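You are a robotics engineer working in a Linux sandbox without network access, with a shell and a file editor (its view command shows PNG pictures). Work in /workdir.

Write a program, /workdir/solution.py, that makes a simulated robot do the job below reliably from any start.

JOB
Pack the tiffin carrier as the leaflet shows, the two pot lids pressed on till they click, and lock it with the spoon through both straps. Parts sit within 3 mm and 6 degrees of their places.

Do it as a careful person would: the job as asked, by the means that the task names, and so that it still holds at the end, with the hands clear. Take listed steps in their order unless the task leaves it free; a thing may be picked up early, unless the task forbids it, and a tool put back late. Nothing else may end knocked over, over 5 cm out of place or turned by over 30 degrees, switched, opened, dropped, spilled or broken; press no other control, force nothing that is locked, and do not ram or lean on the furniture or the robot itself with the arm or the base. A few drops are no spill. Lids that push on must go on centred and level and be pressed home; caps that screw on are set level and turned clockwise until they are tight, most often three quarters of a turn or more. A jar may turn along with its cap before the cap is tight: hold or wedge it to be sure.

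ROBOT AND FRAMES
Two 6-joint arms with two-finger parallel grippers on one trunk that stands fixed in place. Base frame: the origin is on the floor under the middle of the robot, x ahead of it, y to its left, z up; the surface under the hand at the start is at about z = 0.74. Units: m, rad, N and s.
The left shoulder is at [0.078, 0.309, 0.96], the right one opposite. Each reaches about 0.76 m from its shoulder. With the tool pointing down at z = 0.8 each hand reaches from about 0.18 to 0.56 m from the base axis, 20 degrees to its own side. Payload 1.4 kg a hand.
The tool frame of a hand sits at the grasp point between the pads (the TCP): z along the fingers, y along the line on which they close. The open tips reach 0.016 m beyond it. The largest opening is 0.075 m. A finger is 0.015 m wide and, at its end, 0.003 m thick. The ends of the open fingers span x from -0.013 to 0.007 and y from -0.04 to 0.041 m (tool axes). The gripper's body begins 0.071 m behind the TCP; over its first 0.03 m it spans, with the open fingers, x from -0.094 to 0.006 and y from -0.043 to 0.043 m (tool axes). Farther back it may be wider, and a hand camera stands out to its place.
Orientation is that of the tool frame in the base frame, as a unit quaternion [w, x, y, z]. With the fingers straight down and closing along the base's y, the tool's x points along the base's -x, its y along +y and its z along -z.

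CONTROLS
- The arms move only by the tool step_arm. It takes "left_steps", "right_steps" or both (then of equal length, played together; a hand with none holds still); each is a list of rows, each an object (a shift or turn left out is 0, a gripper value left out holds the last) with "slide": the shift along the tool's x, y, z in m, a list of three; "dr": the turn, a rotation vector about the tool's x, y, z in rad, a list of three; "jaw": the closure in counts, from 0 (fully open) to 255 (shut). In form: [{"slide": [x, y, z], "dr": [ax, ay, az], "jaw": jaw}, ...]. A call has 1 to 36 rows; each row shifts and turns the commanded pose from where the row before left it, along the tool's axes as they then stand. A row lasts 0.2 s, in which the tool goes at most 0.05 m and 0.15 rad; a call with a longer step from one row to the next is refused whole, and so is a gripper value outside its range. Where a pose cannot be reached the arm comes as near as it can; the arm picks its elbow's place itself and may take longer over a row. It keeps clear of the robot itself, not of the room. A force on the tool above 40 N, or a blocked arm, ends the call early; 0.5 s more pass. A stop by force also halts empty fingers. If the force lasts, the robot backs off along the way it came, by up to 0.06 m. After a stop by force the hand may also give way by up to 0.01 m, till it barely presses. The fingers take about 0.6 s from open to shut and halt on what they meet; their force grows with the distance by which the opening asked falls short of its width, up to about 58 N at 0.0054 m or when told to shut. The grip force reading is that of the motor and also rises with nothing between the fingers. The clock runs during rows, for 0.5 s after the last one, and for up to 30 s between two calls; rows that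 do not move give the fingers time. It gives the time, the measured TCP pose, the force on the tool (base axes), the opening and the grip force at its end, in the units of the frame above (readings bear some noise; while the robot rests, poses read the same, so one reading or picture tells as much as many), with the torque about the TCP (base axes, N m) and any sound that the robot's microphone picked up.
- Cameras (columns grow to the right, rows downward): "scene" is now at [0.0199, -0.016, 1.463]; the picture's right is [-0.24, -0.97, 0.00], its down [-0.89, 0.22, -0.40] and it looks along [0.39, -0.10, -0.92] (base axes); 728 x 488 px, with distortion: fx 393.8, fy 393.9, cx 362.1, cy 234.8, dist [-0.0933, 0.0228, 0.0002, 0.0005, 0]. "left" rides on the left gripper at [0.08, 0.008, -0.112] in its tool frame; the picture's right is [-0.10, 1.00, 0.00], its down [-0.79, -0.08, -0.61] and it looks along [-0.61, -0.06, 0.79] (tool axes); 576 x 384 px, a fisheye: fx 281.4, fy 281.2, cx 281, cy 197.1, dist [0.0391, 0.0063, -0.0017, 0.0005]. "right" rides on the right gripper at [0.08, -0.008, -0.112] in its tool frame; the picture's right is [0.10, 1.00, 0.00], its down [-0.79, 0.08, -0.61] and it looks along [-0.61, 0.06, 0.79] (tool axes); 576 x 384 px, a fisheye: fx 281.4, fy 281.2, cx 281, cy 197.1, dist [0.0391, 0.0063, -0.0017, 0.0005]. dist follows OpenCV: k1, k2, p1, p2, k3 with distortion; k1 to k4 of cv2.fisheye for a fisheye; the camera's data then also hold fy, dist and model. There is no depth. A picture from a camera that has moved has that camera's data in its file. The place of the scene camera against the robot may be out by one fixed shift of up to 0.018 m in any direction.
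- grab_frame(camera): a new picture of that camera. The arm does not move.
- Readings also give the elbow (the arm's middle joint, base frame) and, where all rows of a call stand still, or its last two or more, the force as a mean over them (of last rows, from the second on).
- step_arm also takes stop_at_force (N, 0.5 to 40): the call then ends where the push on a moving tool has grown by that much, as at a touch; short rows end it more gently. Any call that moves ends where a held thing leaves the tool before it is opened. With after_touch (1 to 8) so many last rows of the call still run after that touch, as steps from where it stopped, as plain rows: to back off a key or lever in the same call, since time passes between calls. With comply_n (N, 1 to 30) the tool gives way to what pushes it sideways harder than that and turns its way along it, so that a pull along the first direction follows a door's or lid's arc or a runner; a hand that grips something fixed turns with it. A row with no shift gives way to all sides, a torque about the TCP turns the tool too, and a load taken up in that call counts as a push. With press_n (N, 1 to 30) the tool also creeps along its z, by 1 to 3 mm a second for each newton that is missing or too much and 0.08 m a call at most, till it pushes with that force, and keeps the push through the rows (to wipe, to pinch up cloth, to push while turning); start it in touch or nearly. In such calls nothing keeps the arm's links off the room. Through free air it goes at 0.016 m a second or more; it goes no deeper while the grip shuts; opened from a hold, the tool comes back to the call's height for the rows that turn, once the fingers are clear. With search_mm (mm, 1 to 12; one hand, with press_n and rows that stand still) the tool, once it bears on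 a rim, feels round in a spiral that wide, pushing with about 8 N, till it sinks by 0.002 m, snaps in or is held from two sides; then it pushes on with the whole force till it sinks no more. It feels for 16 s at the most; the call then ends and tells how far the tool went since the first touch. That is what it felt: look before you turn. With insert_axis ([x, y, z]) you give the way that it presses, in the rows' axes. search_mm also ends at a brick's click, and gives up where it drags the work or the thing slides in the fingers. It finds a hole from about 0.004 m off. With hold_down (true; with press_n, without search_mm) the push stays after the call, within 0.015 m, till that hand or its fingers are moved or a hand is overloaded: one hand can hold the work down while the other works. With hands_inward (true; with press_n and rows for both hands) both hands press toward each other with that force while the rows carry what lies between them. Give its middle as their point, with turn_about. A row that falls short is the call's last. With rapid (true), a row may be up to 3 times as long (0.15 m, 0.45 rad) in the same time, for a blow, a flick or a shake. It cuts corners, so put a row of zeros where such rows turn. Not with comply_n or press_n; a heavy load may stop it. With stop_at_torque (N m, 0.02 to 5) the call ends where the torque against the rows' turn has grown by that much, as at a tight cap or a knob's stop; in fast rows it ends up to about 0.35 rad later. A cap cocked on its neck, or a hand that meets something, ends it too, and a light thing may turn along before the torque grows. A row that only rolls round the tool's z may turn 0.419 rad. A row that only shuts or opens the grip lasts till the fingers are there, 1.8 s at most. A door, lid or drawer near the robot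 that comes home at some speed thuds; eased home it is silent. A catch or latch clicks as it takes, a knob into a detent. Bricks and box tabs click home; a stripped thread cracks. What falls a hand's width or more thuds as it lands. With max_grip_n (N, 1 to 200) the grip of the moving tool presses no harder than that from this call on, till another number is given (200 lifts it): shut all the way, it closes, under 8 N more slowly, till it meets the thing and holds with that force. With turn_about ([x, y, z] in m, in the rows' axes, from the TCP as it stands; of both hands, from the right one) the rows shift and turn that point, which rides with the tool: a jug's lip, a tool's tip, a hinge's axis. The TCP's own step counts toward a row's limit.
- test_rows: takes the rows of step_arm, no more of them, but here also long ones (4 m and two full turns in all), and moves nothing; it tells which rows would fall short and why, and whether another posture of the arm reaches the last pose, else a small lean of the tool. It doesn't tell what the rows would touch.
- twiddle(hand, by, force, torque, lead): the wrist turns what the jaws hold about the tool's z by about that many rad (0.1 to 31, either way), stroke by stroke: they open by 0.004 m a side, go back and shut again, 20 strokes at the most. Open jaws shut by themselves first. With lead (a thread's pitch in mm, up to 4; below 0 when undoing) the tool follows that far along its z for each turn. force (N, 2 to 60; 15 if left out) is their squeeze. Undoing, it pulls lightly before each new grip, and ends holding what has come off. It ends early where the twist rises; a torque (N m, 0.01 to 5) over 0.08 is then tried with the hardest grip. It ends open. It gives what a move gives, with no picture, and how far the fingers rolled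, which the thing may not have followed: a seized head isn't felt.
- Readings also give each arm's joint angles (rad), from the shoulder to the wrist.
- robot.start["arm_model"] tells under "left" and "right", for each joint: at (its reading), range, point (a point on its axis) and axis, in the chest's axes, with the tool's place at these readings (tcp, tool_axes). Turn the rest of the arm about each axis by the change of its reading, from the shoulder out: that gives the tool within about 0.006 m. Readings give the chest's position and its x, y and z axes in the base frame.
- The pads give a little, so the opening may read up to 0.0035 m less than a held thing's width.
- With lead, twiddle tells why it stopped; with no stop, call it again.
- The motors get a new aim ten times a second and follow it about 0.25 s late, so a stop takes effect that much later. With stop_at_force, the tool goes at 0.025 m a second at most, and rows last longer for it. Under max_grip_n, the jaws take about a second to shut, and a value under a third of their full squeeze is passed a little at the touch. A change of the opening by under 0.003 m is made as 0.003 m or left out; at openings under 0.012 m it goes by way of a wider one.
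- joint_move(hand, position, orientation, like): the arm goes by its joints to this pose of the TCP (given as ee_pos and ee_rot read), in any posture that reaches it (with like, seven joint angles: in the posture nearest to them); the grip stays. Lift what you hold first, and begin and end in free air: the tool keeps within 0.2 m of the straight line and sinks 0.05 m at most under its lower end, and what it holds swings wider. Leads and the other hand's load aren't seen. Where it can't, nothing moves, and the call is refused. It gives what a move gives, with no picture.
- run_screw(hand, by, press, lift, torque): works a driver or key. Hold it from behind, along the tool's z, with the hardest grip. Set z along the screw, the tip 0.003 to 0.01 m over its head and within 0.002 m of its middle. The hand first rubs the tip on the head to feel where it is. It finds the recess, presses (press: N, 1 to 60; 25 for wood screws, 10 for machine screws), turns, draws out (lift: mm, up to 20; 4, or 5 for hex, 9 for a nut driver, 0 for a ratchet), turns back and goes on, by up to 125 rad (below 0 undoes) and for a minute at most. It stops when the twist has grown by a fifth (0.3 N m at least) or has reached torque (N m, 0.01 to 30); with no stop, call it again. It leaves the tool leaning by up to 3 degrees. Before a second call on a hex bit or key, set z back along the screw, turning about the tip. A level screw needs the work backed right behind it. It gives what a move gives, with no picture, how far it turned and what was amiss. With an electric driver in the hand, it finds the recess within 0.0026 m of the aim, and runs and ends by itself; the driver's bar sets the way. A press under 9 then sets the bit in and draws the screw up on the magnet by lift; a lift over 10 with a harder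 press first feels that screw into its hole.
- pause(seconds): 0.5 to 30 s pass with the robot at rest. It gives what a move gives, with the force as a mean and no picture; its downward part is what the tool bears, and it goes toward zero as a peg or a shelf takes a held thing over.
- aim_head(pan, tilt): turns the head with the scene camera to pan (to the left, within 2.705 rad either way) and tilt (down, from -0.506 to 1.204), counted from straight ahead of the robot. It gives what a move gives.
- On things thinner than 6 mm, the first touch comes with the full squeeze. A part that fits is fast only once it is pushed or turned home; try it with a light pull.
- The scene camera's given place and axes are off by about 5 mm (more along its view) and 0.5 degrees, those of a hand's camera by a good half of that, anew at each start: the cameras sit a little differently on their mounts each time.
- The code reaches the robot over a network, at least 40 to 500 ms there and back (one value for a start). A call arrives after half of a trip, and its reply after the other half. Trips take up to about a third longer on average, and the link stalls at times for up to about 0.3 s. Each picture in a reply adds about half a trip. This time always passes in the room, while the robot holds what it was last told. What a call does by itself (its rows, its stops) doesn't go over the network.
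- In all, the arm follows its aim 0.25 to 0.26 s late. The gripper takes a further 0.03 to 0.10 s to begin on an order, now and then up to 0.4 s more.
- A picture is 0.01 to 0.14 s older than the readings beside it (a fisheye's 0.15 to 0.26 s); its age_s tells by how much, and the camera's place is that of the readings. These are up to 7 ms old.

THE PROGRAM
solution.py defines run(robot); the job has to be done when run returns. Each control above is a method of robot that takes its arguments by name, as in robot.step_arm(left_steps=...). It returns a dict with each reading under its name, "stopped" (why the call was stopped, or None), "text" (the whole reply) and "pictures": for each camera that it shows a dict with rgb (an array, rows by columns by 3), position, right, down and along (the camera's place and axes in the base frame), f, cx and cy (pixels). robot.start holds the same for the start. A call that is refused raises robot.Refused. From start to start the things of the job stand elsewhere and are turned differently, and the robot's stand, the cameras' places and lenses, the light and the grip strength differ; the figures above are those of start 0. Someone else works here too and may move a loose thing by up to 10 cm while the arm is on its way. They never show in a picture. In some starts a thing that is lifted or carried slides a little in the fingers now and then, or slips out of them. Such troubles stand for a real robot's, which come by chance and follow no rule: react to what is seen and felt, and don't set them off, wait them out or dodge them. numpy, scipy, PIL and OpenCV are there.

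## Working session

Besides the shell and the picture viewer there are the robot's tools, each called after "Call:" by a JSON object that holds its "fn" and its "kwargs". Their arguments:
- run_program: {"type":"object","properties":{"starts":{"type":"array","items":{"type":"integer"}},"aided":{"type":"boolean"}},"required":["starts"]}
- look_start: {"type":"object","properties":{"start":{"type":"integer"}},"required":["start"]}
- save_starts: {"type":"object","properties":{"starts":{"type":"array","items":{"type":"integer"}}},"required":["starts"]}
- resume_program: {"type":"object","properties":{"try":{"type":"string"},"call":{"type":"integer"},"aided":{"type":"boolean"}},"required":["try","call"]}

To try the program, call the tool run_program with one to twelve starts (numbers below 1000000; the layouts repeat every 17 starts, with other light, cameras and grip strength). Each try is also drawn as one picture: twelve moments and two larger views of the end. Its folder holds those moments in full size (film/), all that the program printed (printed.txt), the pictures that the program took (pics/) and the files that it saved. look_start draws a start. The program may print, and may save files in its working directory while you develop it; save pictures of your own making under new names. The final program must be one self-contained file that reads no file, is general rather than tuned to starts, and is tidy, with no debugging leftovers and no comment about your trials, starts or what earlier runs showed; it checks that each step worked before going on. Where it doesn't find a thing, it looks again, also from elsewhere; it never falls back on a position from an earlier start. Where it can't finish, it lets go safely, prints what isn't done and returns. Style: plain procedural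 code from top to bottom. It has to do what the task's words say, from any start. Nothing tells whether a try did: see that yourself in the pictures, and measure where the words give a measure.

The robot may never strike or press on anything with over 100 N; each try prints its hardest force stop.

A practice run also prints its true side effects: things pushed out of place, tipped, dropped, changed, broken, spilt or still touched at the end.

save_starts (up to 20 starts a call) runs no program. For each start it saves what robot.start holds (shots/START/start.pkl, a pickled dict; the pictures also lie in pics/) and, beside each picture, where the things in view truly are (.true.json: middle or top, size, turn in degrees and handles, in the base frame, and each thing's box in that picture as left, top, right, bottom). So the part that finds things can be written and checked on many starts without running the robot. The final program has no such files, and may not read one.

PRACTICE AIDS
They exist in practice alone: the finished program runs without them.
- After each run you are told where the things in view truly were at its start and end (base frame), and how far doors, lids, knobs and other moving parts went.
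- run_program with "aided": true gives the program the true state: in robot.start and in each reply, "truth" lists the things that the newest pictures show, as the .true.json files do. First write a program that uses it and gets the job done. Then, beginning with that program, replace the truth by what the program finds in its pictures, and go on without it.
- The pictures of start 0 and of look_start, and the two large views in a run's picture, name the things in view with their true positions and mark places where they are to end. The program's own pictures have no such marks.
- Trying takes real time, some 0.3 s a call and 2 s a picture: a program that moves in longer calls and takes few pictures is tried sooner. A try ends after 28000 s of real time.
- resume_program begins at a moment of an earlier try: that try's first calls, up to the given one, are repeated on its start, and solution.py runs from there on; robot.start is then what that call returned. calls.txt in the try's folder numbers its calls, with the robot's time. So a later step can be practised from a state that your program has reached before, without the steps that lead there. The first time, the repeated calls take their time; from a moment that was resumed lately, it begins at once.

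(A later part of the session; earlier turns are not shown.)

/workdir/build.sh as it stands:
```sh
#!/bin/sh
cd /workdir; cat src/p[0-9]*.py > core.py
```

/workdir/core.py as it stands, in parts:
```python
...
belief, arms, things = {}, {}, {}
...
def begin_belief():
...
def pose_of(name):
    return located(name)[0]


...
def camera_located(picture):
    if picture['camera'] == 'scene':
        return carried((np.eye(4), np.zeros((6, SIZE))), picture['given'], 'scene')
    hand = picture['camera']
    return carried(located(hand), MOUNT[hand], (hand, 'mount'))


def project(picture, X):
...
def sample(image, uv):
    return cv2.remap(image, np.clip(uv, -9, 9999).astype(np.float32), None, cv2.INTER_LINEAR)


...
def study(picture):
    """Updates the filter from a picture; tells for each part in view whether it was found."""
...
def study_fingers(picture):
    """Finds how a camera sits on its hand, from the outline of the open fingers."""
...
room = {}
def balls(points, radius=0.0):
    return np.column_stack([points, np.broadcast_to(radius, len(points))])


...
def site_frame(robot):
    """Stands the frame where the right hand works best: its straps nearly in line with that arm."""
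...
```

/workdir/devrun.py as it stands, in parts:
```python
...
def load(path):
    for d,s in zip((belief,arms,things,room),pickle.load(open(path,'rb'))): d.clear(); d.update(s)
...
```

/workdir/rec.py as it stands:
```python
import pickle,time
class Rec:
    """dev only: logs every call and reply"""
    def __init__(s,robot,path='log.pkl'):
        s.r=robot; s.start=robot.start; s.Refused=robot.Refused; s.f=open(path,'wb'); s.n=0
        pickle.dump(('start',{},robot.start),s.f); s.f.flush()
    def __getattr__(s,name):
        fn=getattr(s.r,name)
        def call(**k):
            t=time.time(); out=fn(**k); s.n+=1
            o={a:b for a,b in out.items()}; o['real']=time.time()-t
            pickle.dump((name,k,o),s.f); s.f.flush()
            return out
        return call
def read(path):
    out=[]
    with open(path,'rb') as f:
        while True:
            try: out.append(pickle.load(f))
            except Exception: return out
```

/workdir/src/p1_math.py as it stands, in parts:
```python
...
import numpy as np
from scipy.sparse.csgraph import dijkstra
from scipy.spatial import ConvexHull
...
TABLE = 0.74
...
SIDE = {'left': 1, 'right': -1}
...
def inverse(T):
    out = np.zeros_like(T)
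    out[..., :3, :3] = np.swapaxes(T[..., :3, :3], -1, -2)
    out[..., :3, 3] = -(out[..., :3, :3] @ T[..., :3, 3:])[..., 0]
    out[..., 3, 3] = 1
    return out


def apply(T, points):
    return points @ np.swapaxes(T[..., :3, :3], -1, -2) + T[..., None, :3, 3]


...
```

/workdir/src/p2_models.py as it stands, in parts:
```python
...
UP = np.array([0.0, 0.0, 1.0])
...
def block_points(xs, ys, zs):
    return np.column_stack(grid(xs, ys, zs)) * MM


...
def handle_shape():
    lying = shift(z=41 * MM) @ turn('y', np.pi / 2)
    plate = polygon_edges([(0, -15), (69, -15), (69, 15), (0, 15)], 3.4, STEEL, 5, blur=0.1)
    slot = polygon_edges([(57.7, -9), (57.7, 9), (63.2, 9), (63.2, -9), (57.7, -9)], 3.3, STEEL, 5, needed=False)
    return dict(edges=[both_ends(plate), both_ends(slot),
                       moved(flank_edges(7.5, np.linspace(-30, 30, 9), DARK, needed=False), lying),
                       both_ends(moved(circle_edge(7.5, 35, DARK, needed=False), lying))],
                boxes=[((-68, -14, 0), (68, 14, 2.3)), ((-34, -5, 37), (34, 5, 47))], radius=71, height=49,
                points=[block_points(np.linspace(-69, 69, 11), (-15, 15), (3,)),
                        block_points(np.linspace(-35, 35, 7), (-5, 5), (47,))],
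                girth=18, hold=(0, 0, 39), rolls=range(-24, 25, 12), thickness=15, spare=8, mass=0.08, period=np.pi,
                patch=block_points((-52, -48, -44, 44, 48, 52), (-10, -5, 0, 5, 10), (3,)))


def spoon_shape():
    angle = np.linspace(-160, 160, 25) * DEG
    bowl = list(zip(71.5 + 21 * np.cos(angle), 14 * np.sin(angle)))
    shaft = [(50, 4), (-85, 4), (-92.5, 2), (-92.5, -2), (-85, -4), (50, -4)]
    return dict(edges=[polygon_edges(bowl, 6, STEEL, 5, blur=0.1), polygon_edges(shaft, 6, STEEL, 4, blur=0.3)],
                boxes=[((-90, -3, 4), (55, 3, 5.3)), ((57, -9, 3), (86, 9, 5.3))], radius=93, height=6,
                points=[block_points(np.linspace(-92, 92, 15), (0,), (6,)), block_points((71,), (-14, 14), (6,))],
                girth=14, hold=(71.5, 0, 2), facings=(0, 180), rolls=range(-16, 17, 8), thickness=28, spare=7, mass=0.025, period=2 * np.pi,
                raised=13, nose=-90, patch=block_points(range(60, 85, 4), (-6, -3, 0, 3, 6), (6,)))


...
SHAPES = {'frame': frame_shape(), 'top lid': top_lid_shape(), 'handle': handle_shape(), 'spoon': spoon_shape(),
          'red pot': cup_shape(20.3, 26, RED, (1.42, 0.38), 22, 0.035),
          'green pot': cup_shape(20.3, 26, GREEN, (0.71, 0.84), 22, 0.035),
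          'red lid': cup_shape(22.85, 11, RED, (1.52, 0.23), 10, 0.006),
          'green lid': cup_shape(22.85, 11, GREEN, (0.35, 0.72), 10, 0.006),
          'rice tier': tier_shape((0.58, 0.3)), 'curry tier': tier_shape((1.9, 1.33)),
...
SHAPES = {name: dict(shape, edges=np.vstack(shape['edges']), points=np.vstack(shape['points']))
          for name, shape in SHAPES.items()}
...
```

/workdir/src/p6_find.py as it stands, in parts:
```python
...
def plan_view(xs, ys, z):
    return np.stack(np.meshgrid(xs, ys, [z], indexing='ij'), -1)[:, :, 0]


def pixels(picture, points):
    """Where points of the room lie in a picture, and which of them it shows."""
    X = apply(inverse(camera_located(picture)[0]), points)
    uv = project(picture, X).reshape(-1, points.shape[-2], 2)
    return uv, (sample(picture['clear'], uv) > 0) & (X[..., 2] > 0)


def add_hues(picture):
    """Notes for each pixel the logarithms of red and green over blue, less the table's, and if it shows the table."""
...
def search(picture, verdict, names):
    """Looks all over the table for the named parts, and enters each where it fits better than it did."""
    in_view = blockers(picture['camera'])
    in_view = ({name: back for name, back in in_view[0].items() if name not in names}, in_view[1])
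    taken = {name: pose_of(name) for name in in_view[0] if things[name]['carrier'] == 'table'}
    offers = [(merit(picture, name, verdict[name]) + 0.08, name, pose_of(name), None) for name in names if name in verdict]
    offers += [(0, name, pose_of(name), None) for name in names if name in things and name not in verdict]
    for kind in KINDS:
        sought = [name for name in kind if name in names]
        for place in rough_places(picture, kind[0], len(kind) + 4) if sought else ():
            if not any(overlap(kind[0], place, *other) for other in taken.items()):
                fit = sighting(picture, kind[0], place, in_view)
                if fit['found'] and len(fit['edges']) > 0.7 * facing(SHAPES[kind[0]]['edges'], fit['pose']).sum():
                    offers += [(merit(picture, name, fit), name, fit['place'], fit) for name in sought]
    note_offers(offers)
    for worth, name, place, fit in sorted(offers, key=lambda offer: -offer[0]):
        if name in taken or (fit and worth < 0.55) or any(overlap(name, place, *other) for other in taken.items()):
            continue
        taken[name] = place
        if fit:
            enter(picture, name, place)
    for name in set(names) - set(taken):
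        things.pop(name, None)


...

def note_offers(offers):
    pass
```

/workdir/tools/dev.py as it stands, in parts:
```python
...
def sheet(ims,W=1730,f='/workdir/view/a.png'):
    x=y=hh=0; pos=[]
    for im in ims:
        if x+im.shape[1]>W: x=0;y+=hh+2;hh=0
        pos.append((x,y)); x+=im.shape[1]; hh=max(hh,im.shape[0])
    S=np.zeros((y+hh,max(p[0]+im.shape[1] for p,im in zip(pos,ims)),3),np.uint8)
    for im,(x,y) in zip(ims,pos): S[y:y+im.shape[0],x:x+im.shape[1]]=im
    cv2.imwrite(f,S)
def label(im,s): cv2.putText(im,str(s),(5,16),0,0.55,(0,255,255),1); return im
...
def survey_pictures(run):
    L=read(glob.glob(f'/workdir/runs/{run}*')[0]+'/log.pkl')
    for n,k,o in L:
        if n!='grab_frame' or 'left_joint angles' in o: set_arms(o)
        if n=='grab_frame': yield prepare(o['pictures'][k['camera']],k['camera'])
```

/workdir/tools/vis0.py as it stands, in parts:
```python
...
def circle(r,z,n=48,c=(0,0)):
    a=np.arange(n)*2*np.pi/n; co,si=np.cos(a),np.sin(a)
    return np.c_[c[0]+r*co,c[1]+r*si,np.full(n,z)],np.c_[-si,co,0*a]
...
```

View /workdir/view/a.png

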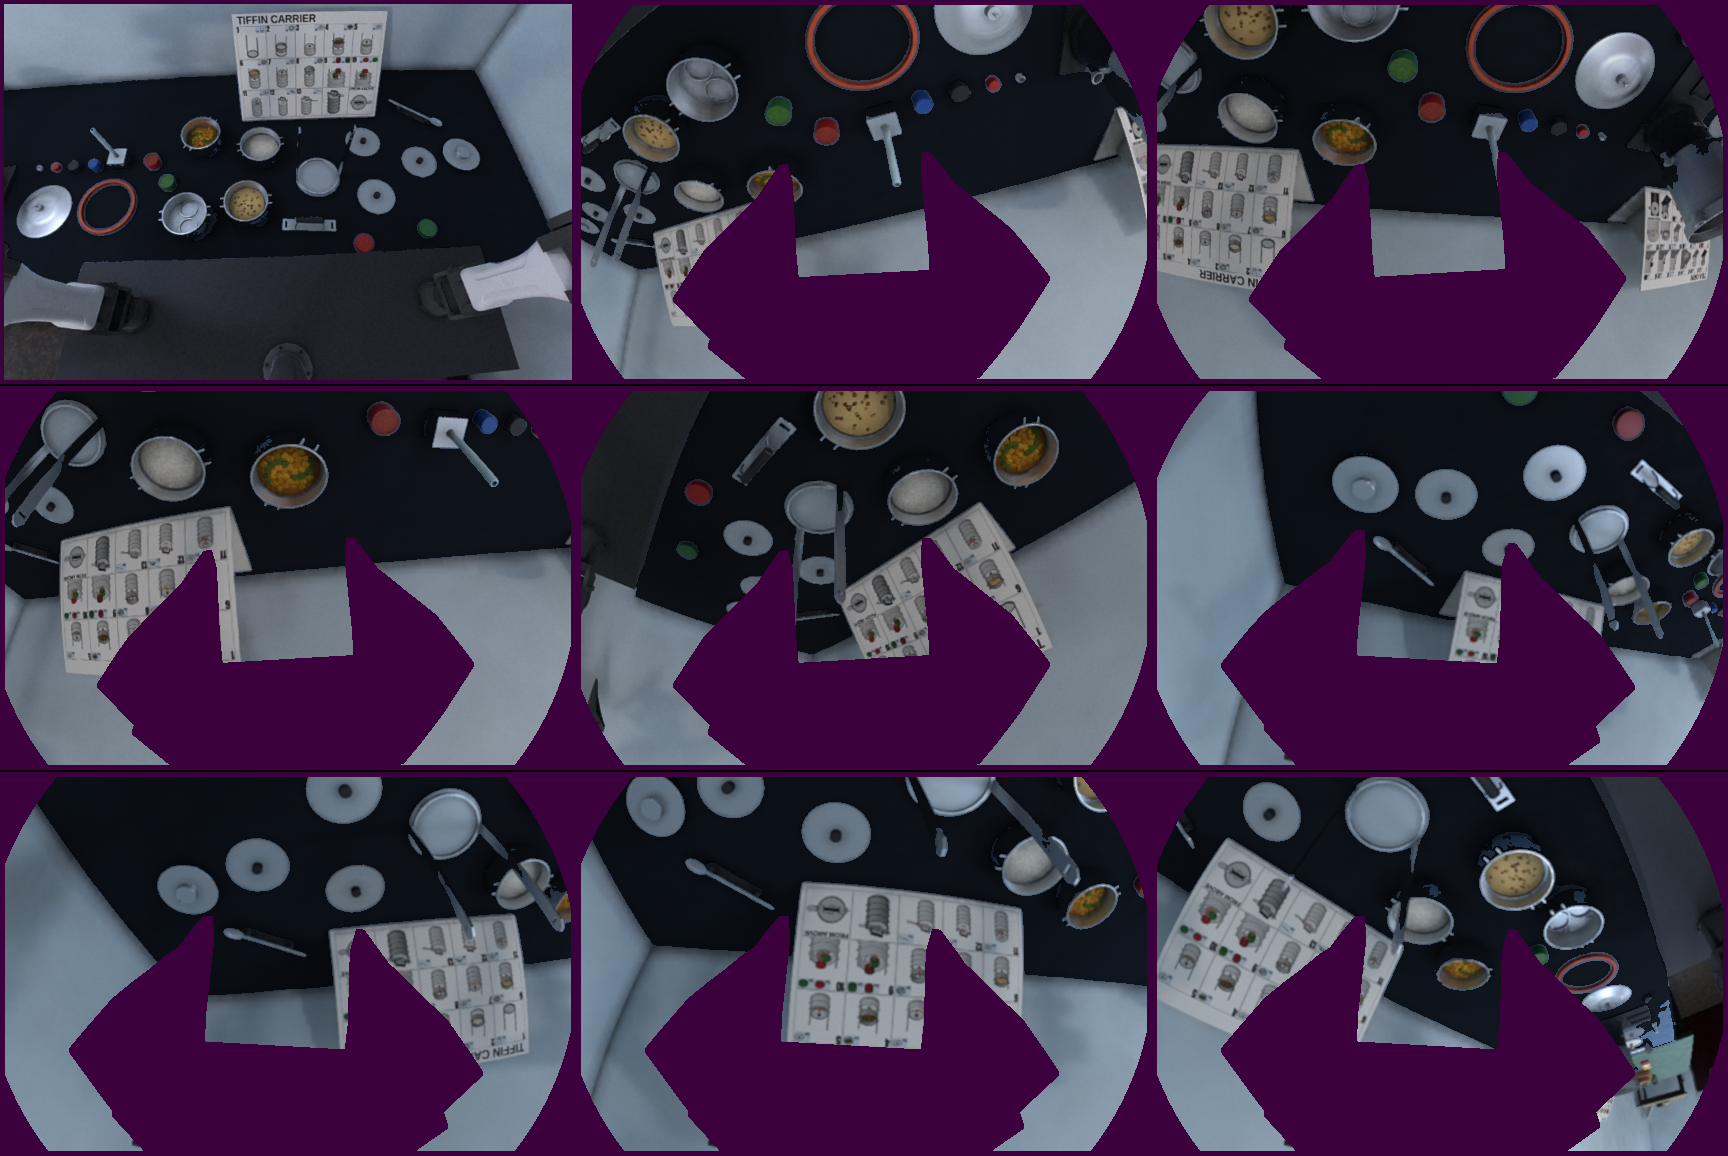

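```bash
cd /workdir && python - <<'E'
s=open('src/p6_find.py').read()
s=s.replace("(fit and worth < 0.55)","(fit and worth < SHAPES[name].get('sure', 0.55))")
s=s.replace('''def note_offers''','''# ---------------------------------------------------------------- whatever else stands on the table

MAP_X, MAP_Y, MAP_Z = np.arange(0.21, 0.95, 0.01), np.arange(-0.9, 0.8, 0.01), TABLE + np.arange(0, 0.3, 0.01)


def carve(picture, solid):
    """Clears the cells of the room through which a picture shows the table or a known part."""
    through, eye = cv2.morphologyEx(picture['table'], cv2.MORPH_CLOSE, np.ones((2, 2))), camera_located(picture)[0]
    for name in things:
        shape = SHAPES[name]
        top = apply(pose_of(name), np.vstack([shape['points'], shape['edges'][:, :3]]))
        X = apply(inverse(eye), np.vstack([top, top * (1, 1, 0) + TABLE * UP]))
        if X[:, 2].min() > 0.03:
            hull = cv2.convexHull(project(picture, X).round().astype(np.int32))
            cv2.fillConvexPoly(through, hull, 1)
            cv2.polylines(through, [hull], True, 1, 9)
    through = cv2.erode(through & picture['clear'], cv2.getStructuringElement(cv2.MORPH_ELLIPSE, (9, 9)))
    for level, z in zip(solid, MAP_Z):
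        cells = plan_view(MAP_X, MAP_Y, z)
        uv, shown = pixels(picture, cells)
        near = np.linalg.norm(cells - eye[:3, 3], axis=-1) < (0.7 if picture['camera'] in SIDE else 2)
        level &= ~(shown & near & (sample(through, uv) > 0))


def map_room(solid):
    """Keeps the surface of what is left standing on the table, and the wall at the table's right end."""
    room['wall'] = MAP_Y[np.argmax((~solid[0]).sum(0) > 8)] - 0.01
    solid[:3] = np.maximum.accumulate(solid[2::-1])[::-1]
    solid = np.minimum.accumulate(solid)
    k, i, j = np.nonzero(solid & ~binary_erosion(solid, border_value=1) & (MAP_Y > room['wall'] + 0.03))
    kept = (k < 5) | ((k + i + j) % 2 == 0)
    rest = apply(pose_of('spoon'), block_points(np.linspace(-58, 48, 12), (-11, 11), (0,)))
    room['clutter'] = balls(np.vstack([np.c_[MAP_X[i], MAP_Y[j], MAP_Z[k]][kept], rest]), 0.004)


def note_offers''')
open('src/p6_find.py','w').write(s)
s=open('src/p1_math.py').read()
s=s.replace("from scipy.sparse","from scipy.ndimage import binary_erosion\nfrom scipy.sparse",1)
open('src/p1_math.py','w').write(s)
s=open('src/p2_models.py').read()
s=s.replace("raised=13, nose=-90,","raised=13, nose=-90, sure=0.8,").replace("spare=8, mass=0.08, period=np.pi,","spare=8, mass=0.08, period=np.pi, sure=0.68,")
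open('src/p2_models.py','w').write(s)
E
./build.sh; cd tools; cat > c4.py <<'E'
from dev import *
ims=[]
for s in eval(sys.argv[1]):
    begin_belief(); arms.clear(); solid=np.ones((len(MAP_Z),len(MAP_X),len(MAP_Y)),bool); t0=0
    for p in survey_pictures(f'{sys.argv[2]}_start{s}'):
        if p['camera']!='scene': study_fingers(p)
        v=study(p); add_hues(p); search(p,v,[n for n in SHAPES if n not in things or (n in v and not v[n]['good'])])
        if p['camera']=='scene': first=p
        else: t0-=time.time(); carve(p,solid); t0+=time.time()
    carve(first,solid); map_room(solid); print(s,len(things),room['wall'],len(room['clutter']),t0)
    pickle.dump((belief,arms,things,room),open(f'/tmp/room{s}.pkl','wb'))
    fl=sample(first['rgb'],pixels(first,plan_view(np.arange(0.15,0.95,0.002),np.arange(-0.9,0.8,0.002),TABLE))[0])[:,:,::-1].copy()
    for b in sorted(room['clutter'],key=lambda b:b[2]):
        c=cv2.applyColorMap(np.uint8([[min(255,(b[2]-TABLE)/0.3*255)]]),cv2.COLORMAP_JET)[0,0]
        cv2.circle(fl,(int((b[1]+0.9)/0.002),int((b[0]-0.15)/0.002)),2,c.tolist(),-1)
    cv2.line(fl,(int((room['wall']+0.9)/0.002),0),(int((room['wall']+0.9)/0.002),400),(255,255,255))
    ims.append(label(fl[::-1,::-1].copy(),s))
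sheet(ims)
E
python c4.py "(19,21,23,28,32)" 014
```

```text
19 15 -0.6799999999999998 5122 0.4598860740661621
21 15 -0.6799999999999998 4515 0.49545741081237793
23 15 -0.6499999999999998 4584 0.46233606338500977
28 15 -0.7399999999999999 5538 0.4689450263977051
32 15 -0.7399999999999999 4973 0.4631814956665039
```

View /workdir/view/a.png

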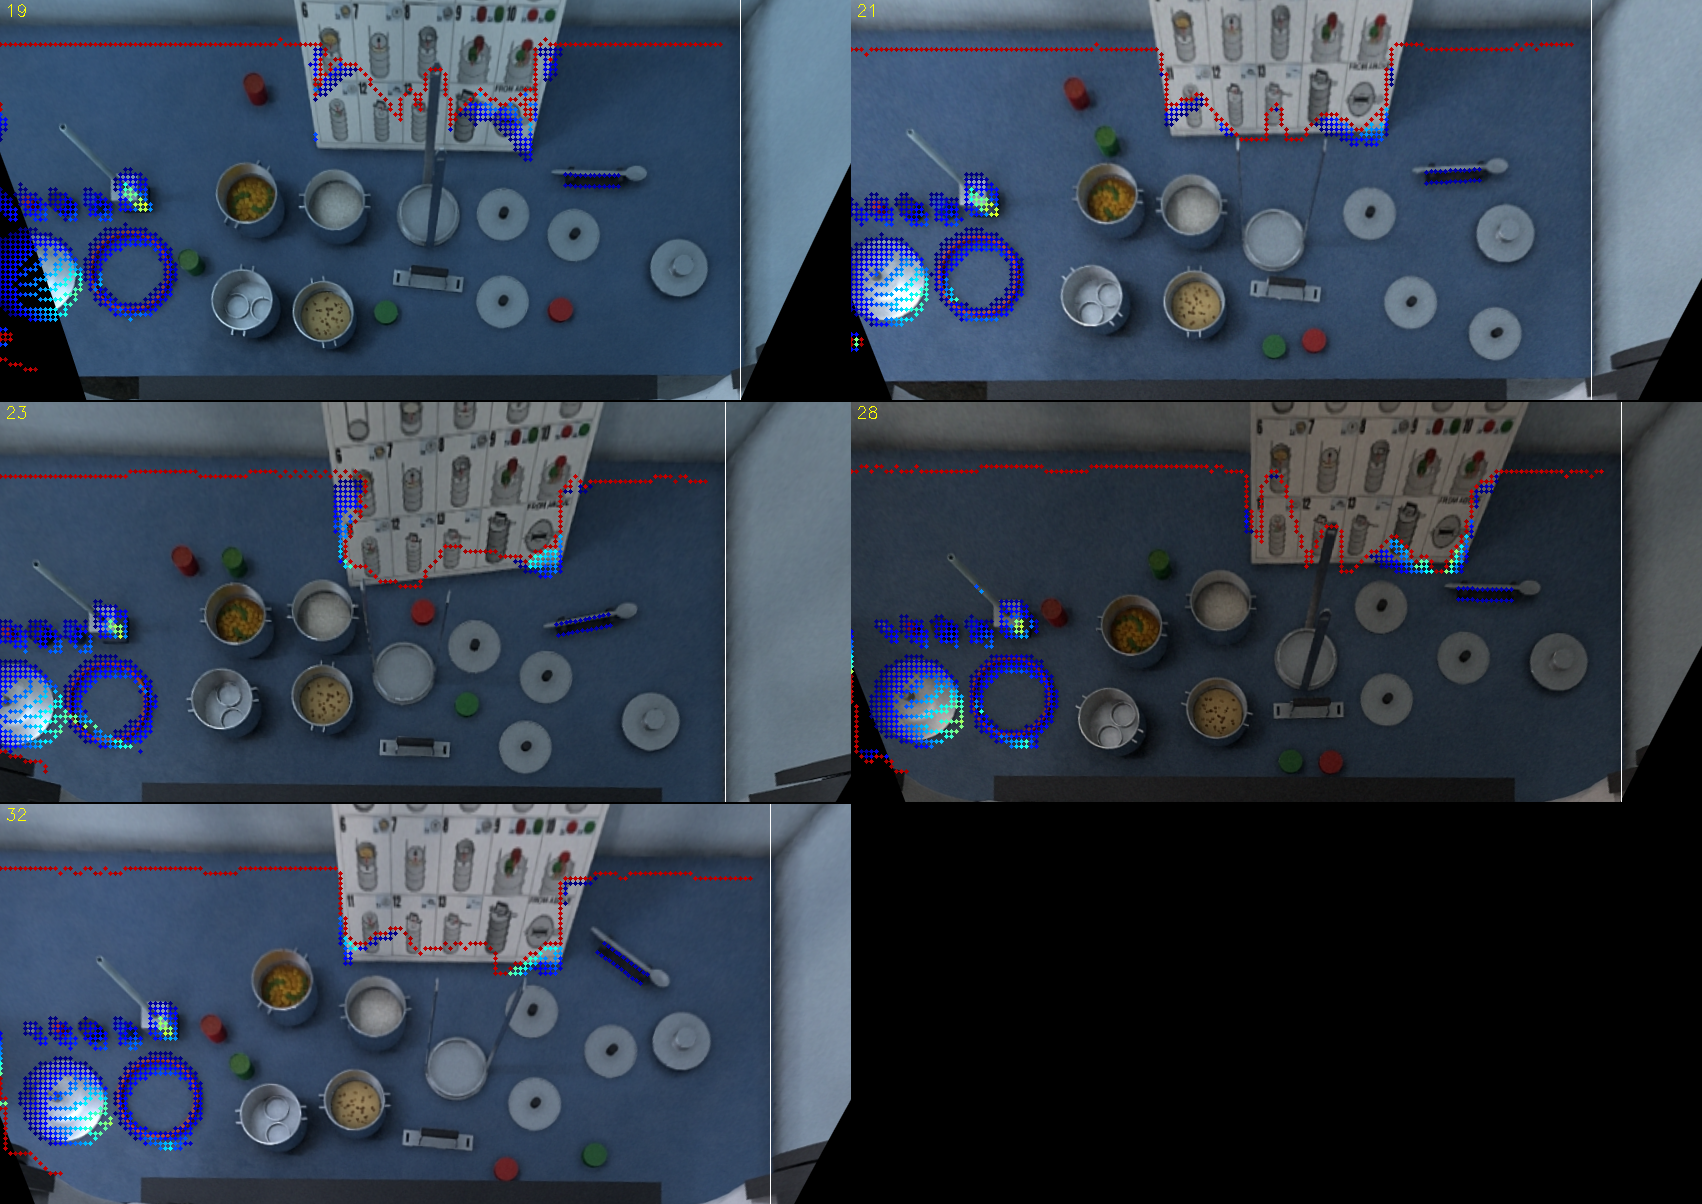

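```bash
cd /workdir && python - <<'E'
s=open('src/p6_find.py').read()
a=s.index('def carve'); b=s.index('def map_room')
s=s[:a]+'''def carve(picture, solid):
    """Clears the cells of the room through which a picture shows the table or a known part."""
    eye, sight = camera_located(picture)[0], 0.7 if picture['camera'] in SIDE else 1.5
    free = cv2.morphologyEx(picture['table'], cv2.MORPH_CLOSE, np.ones((2, 2))) * np.float32(sight)
    for name in things:
        top = apply(pose_of(name), np.vstack([SHAPES[name]['points'], SHAPES[name]['edges'][:, :3]]))
        X = apply(inverse(eye), np.vstack([top, top * (1, 1, 0) + TABLE * UP]))
        if X[:, 2].min() > 0.03:
            hull, far = cv2.convexHull(project(picture, X).round().astype(np.int32)), np.linalg.norm(X, axis=1).max()
            patch = cv2.fillConvexPoly(np.zeros_like(free), hull, min(sight, far + 0.03))
            free = np.maximum(free, cv2.dilate(patch, np.ones((9, 9))))
    free = cv2.erode(free * picture['clear'], cv2.getStructuringElement(cv2.MORPH_ELLIPSE, (9, 9)))
    for level, z in zip(solid, MAP_Z):
        cells = plan_view(MAP_X, MAP_Y, z)
        uv, shown = pixels(picture, cells)
        level &= ~(shown & (np.linalg.norm(cells - eye[:3, 3], axis=-1) < sample(free, uv)))


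'''+s[b:]
s=s.replace("np.argmax((~solid[0]).sum(0) > 8)] - 0.01","np.argmax((~solid[0]).sum(0) > 8)]")
open('src/p6_find.py','w').write(s)
E
./build.sh; cd tools; python c4.py "(19,21,23,28,32)" 014; cat f6.py
```

```text
19 15 -0.6699999999999998 4891 0.47356629371643066
21 15 -0.6699999999999998 4341 0.4613008499145508
23 15 -0.6399999999999998 4562 0.4619317054748535
28 15 -0.7299999999999999 5005 0.4498288631439209
32 15 -0.7299999999999999 4902 0.49570703506469727
"""plans only"""
import sys; sys.path.insert(0,'/workdir')
from devrun import *
def fbring(robot,name,way):
    leg={}
    for k in range(4):
        t=time.time()
        try: leg=plan(name,way)
        except Trouble: print(f' !!{name}',end=''); leg=dict(way=way); set_thing(name,way[-1]['reference'],way[-1]['pose'],0.001); return
        at=leg['way'][-1]; set_thing(name,at['reference'],at['pose'],0.001)
        print(f" {name[:3]+name[-1] if k==0 else '>'}:{leg['hand'][0]}{leg['cost']:.1f}/{tilt(leg['grasp']@DOWN)/DEG:.0f}",end=(f'({time.time()-t:.0f}s)' if time.time()-t>4 else ''))
        if leg['way'] is way: break
C.bring=fbring
for lay in eval(sys.argv[1]):
    begin_belief()
    for h in SIDE: arms[h]=dict(q=PARKED[h],width=0.075,load=np.zeros(3),load_at=np.zeros(3))
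    truth_init(lay); print(lay,end=' ')
    if 'red pot' not in things: set_thing('red pot','table',shift(0.6,0.45),0.001)
    site_frame(None); F=pose_of('frame'); print(' @',(F[:2,3]*1e3).round(),'r%.0f'%(1e3*np.hypot(F[0,3]-0.06,F[1,3]+0.3)),end='')
    for n,w in WAYS.items(): fbring(None,n,w)
    print(flush=True)
```

View /workdir/view/a.png

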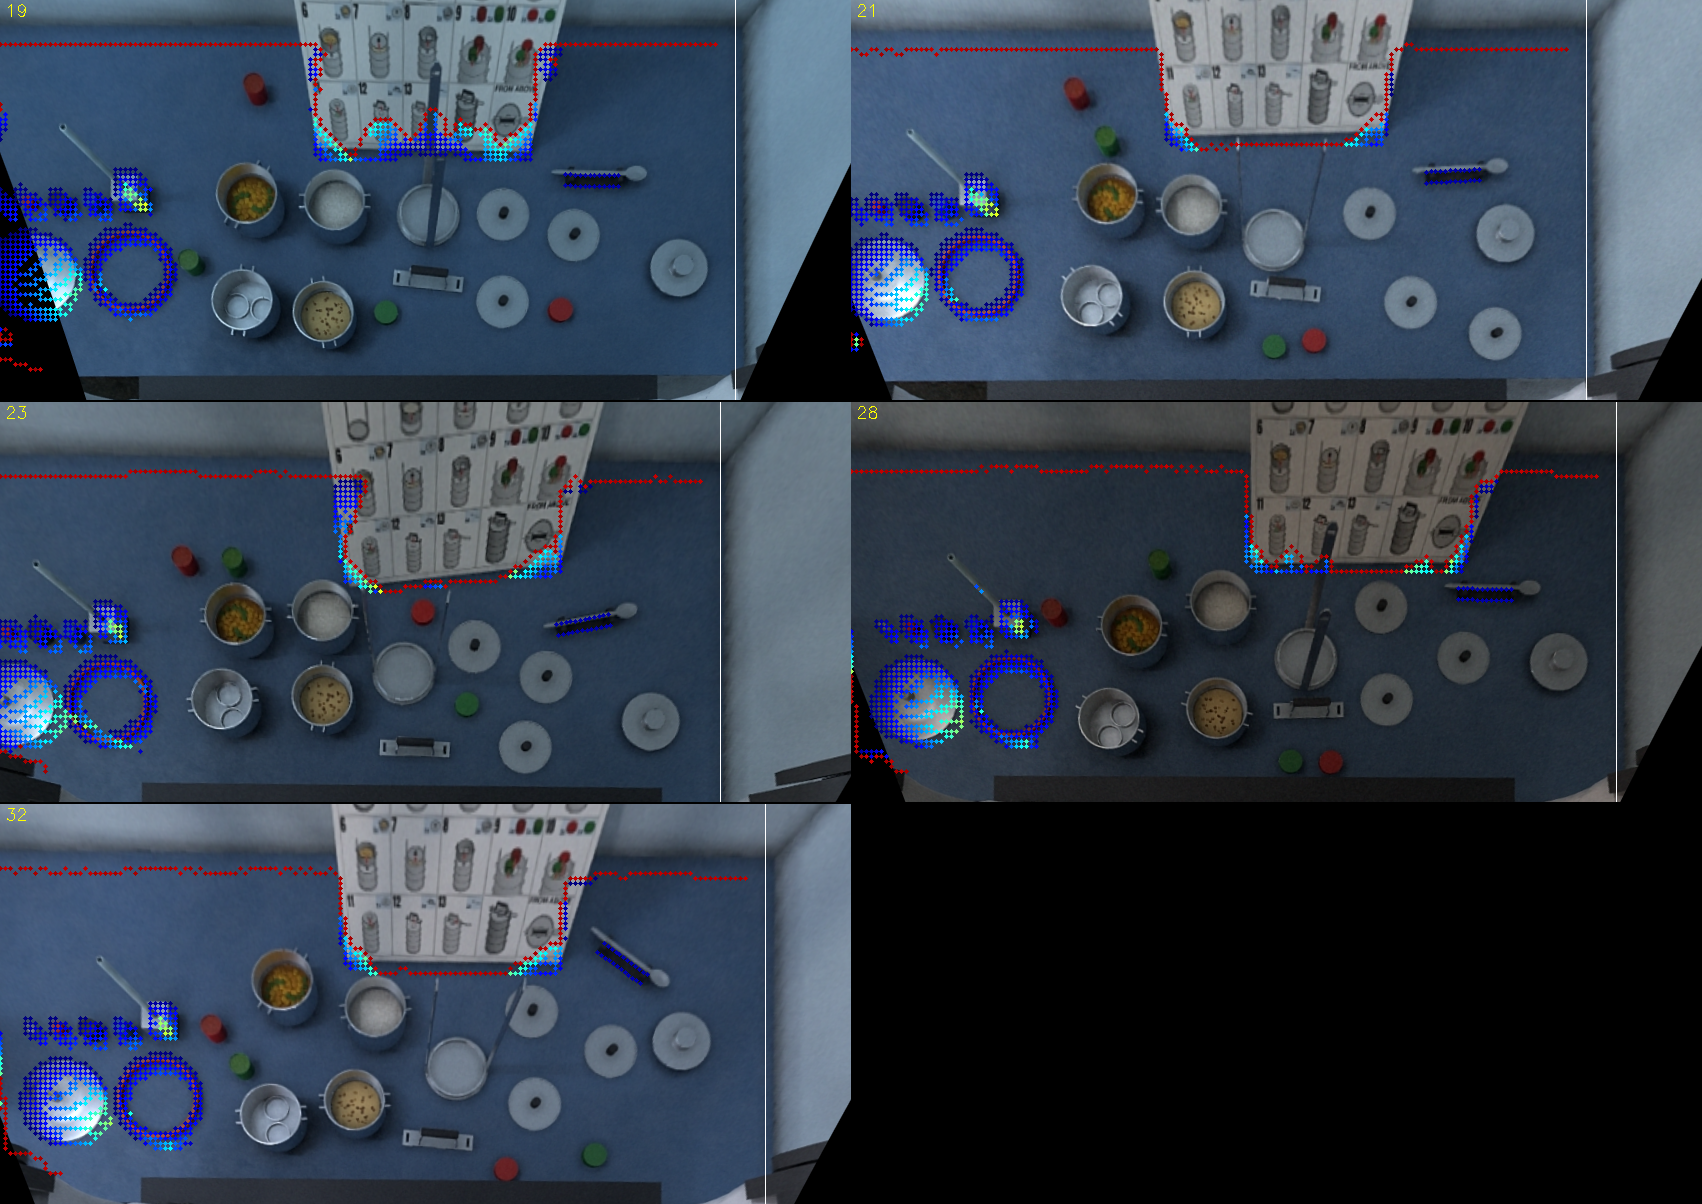

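```bash
cd /workdir/tools && python - <<'E'
s=open('f6.py').read()
a=s.index("    begin_belief()"); b=s.index("    site_frame(None)")
s=s[:a]+'''    load(f'/tmp/room{lay}.pkl' if len(sys.argv)<3 else sorted(glob.glob(f'/workdir/runs/{sys.argv[2]}_start{lay}/ck_*.pkl'),key=lambda f:int(f.split('_')[-1][:-4]))[0]); print(lay,end=' '); t00=time.time()
    for h in SIDE: arms[h].update(q=PARKED)
'''+s[b:]
s=s.replace("print(flush=True)","print(' T',round(time.time()-t00),flush=True)")
open('f8.py','w').write(s)
E
python f8.py "(19,21)" & python f8.py "(23,28,32)" > /tmp/o2; wait; cat /tmp/o2
```

```text
19  gred:l0.2/8 frae:l2.5/40 @ [287. -20.] r360 ricr:l0.3/16 >:r0.4/8 inn1:r0.6/8 curr:l0.1/16 >:r0.4/8 inn2:r0.6/8 char:r0.3/16 inn3:r0.4/16 empr:l0.1/8 >:r0.1/16 redt:l5.3/48(7s) >:r1.0/0 gret:l0.4/16(11s) >:r1.0/0 redd:r1.0/8 gred:r1.0/0 topd:r0.1/8 hane:r0.7/20 spon:r2.4/8 T 36
21  hane:r0.2/16 frae:r0.5/16 @ [ 375. -125.] r360 ricr:r1.6/24 inn1:r0.6/8 curr:l0.2/16 >:r0.1/16 inn2:r0.4/8 char:r0.1/16 inn3:r0.3/16 empr:l0.1/8 >:r0.1/16 redt:l4.7/48(8s) >:r0.9/0 gret:l1.5/32(7s) >:r0.9/0 redd:r1.7/8 gred:r0.9/0 topd:r0.1/8 hane:r0.1/16 spon:r2.7/11 T 26
23  frae:l0.2/16 @ [344. -26.] r395 ricr:l0.2/8 >:r0.2/16 inn1:r0.5/8 curr:l0.4/16 >:r0.1/16 inn2:r0.5/8 char:r0.6/24 inn3:r0.4/16 empr:l0.2/16 >:r0.1/16 redt:l0.9/24(7s) >:r1.2/0 gret:l0.7/24(6s) >:r1.2/0 redd:r2.9/24(17s) >:r1.1/0 gred:r1.7/8 topd:r0.1/8 hane:r1.4/20 spon:r0.4/8 >:r1.3/0 T 49
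28  frae:r1.6/24 @ [ 429. -158.] r395 ricr:r0.8/24 inn1:r0.8/8 curr:l0.2/16 >:r0.1/16 inn2:r0.8/8 char:r0.1/16 inn3:r3.3/40 empr:r1.3/32 redt:l0.3/0(12s) >:r1.3/0 gret:l0.7/24(6s) >:r1.3/0 redd:r1.1/8 gred:r1.2/0 topd:r0.1/16 hane:r0.6/20 spon:r2.6/8 T 32
32  frae:r0.4/16 @ [ 375. -125.] r360 ricr:r0.8/24 inn1:r0.6/8 curr:l0.3/8 >:r0.2/16 inn2:r0.6/16 char:r0.1/16 inn3:r0.7/8 empr:r0.7/24 redt:l0.3/0(12s) >:r1.0/0 gret:l0.3/0(12s) >:r1.0/0 redd:r1.1/0 gred:r1.0/0 topd:r0.1/8 hane:r0.4/20 spon:r1.2/25 >:r1.1/8 T 37
```

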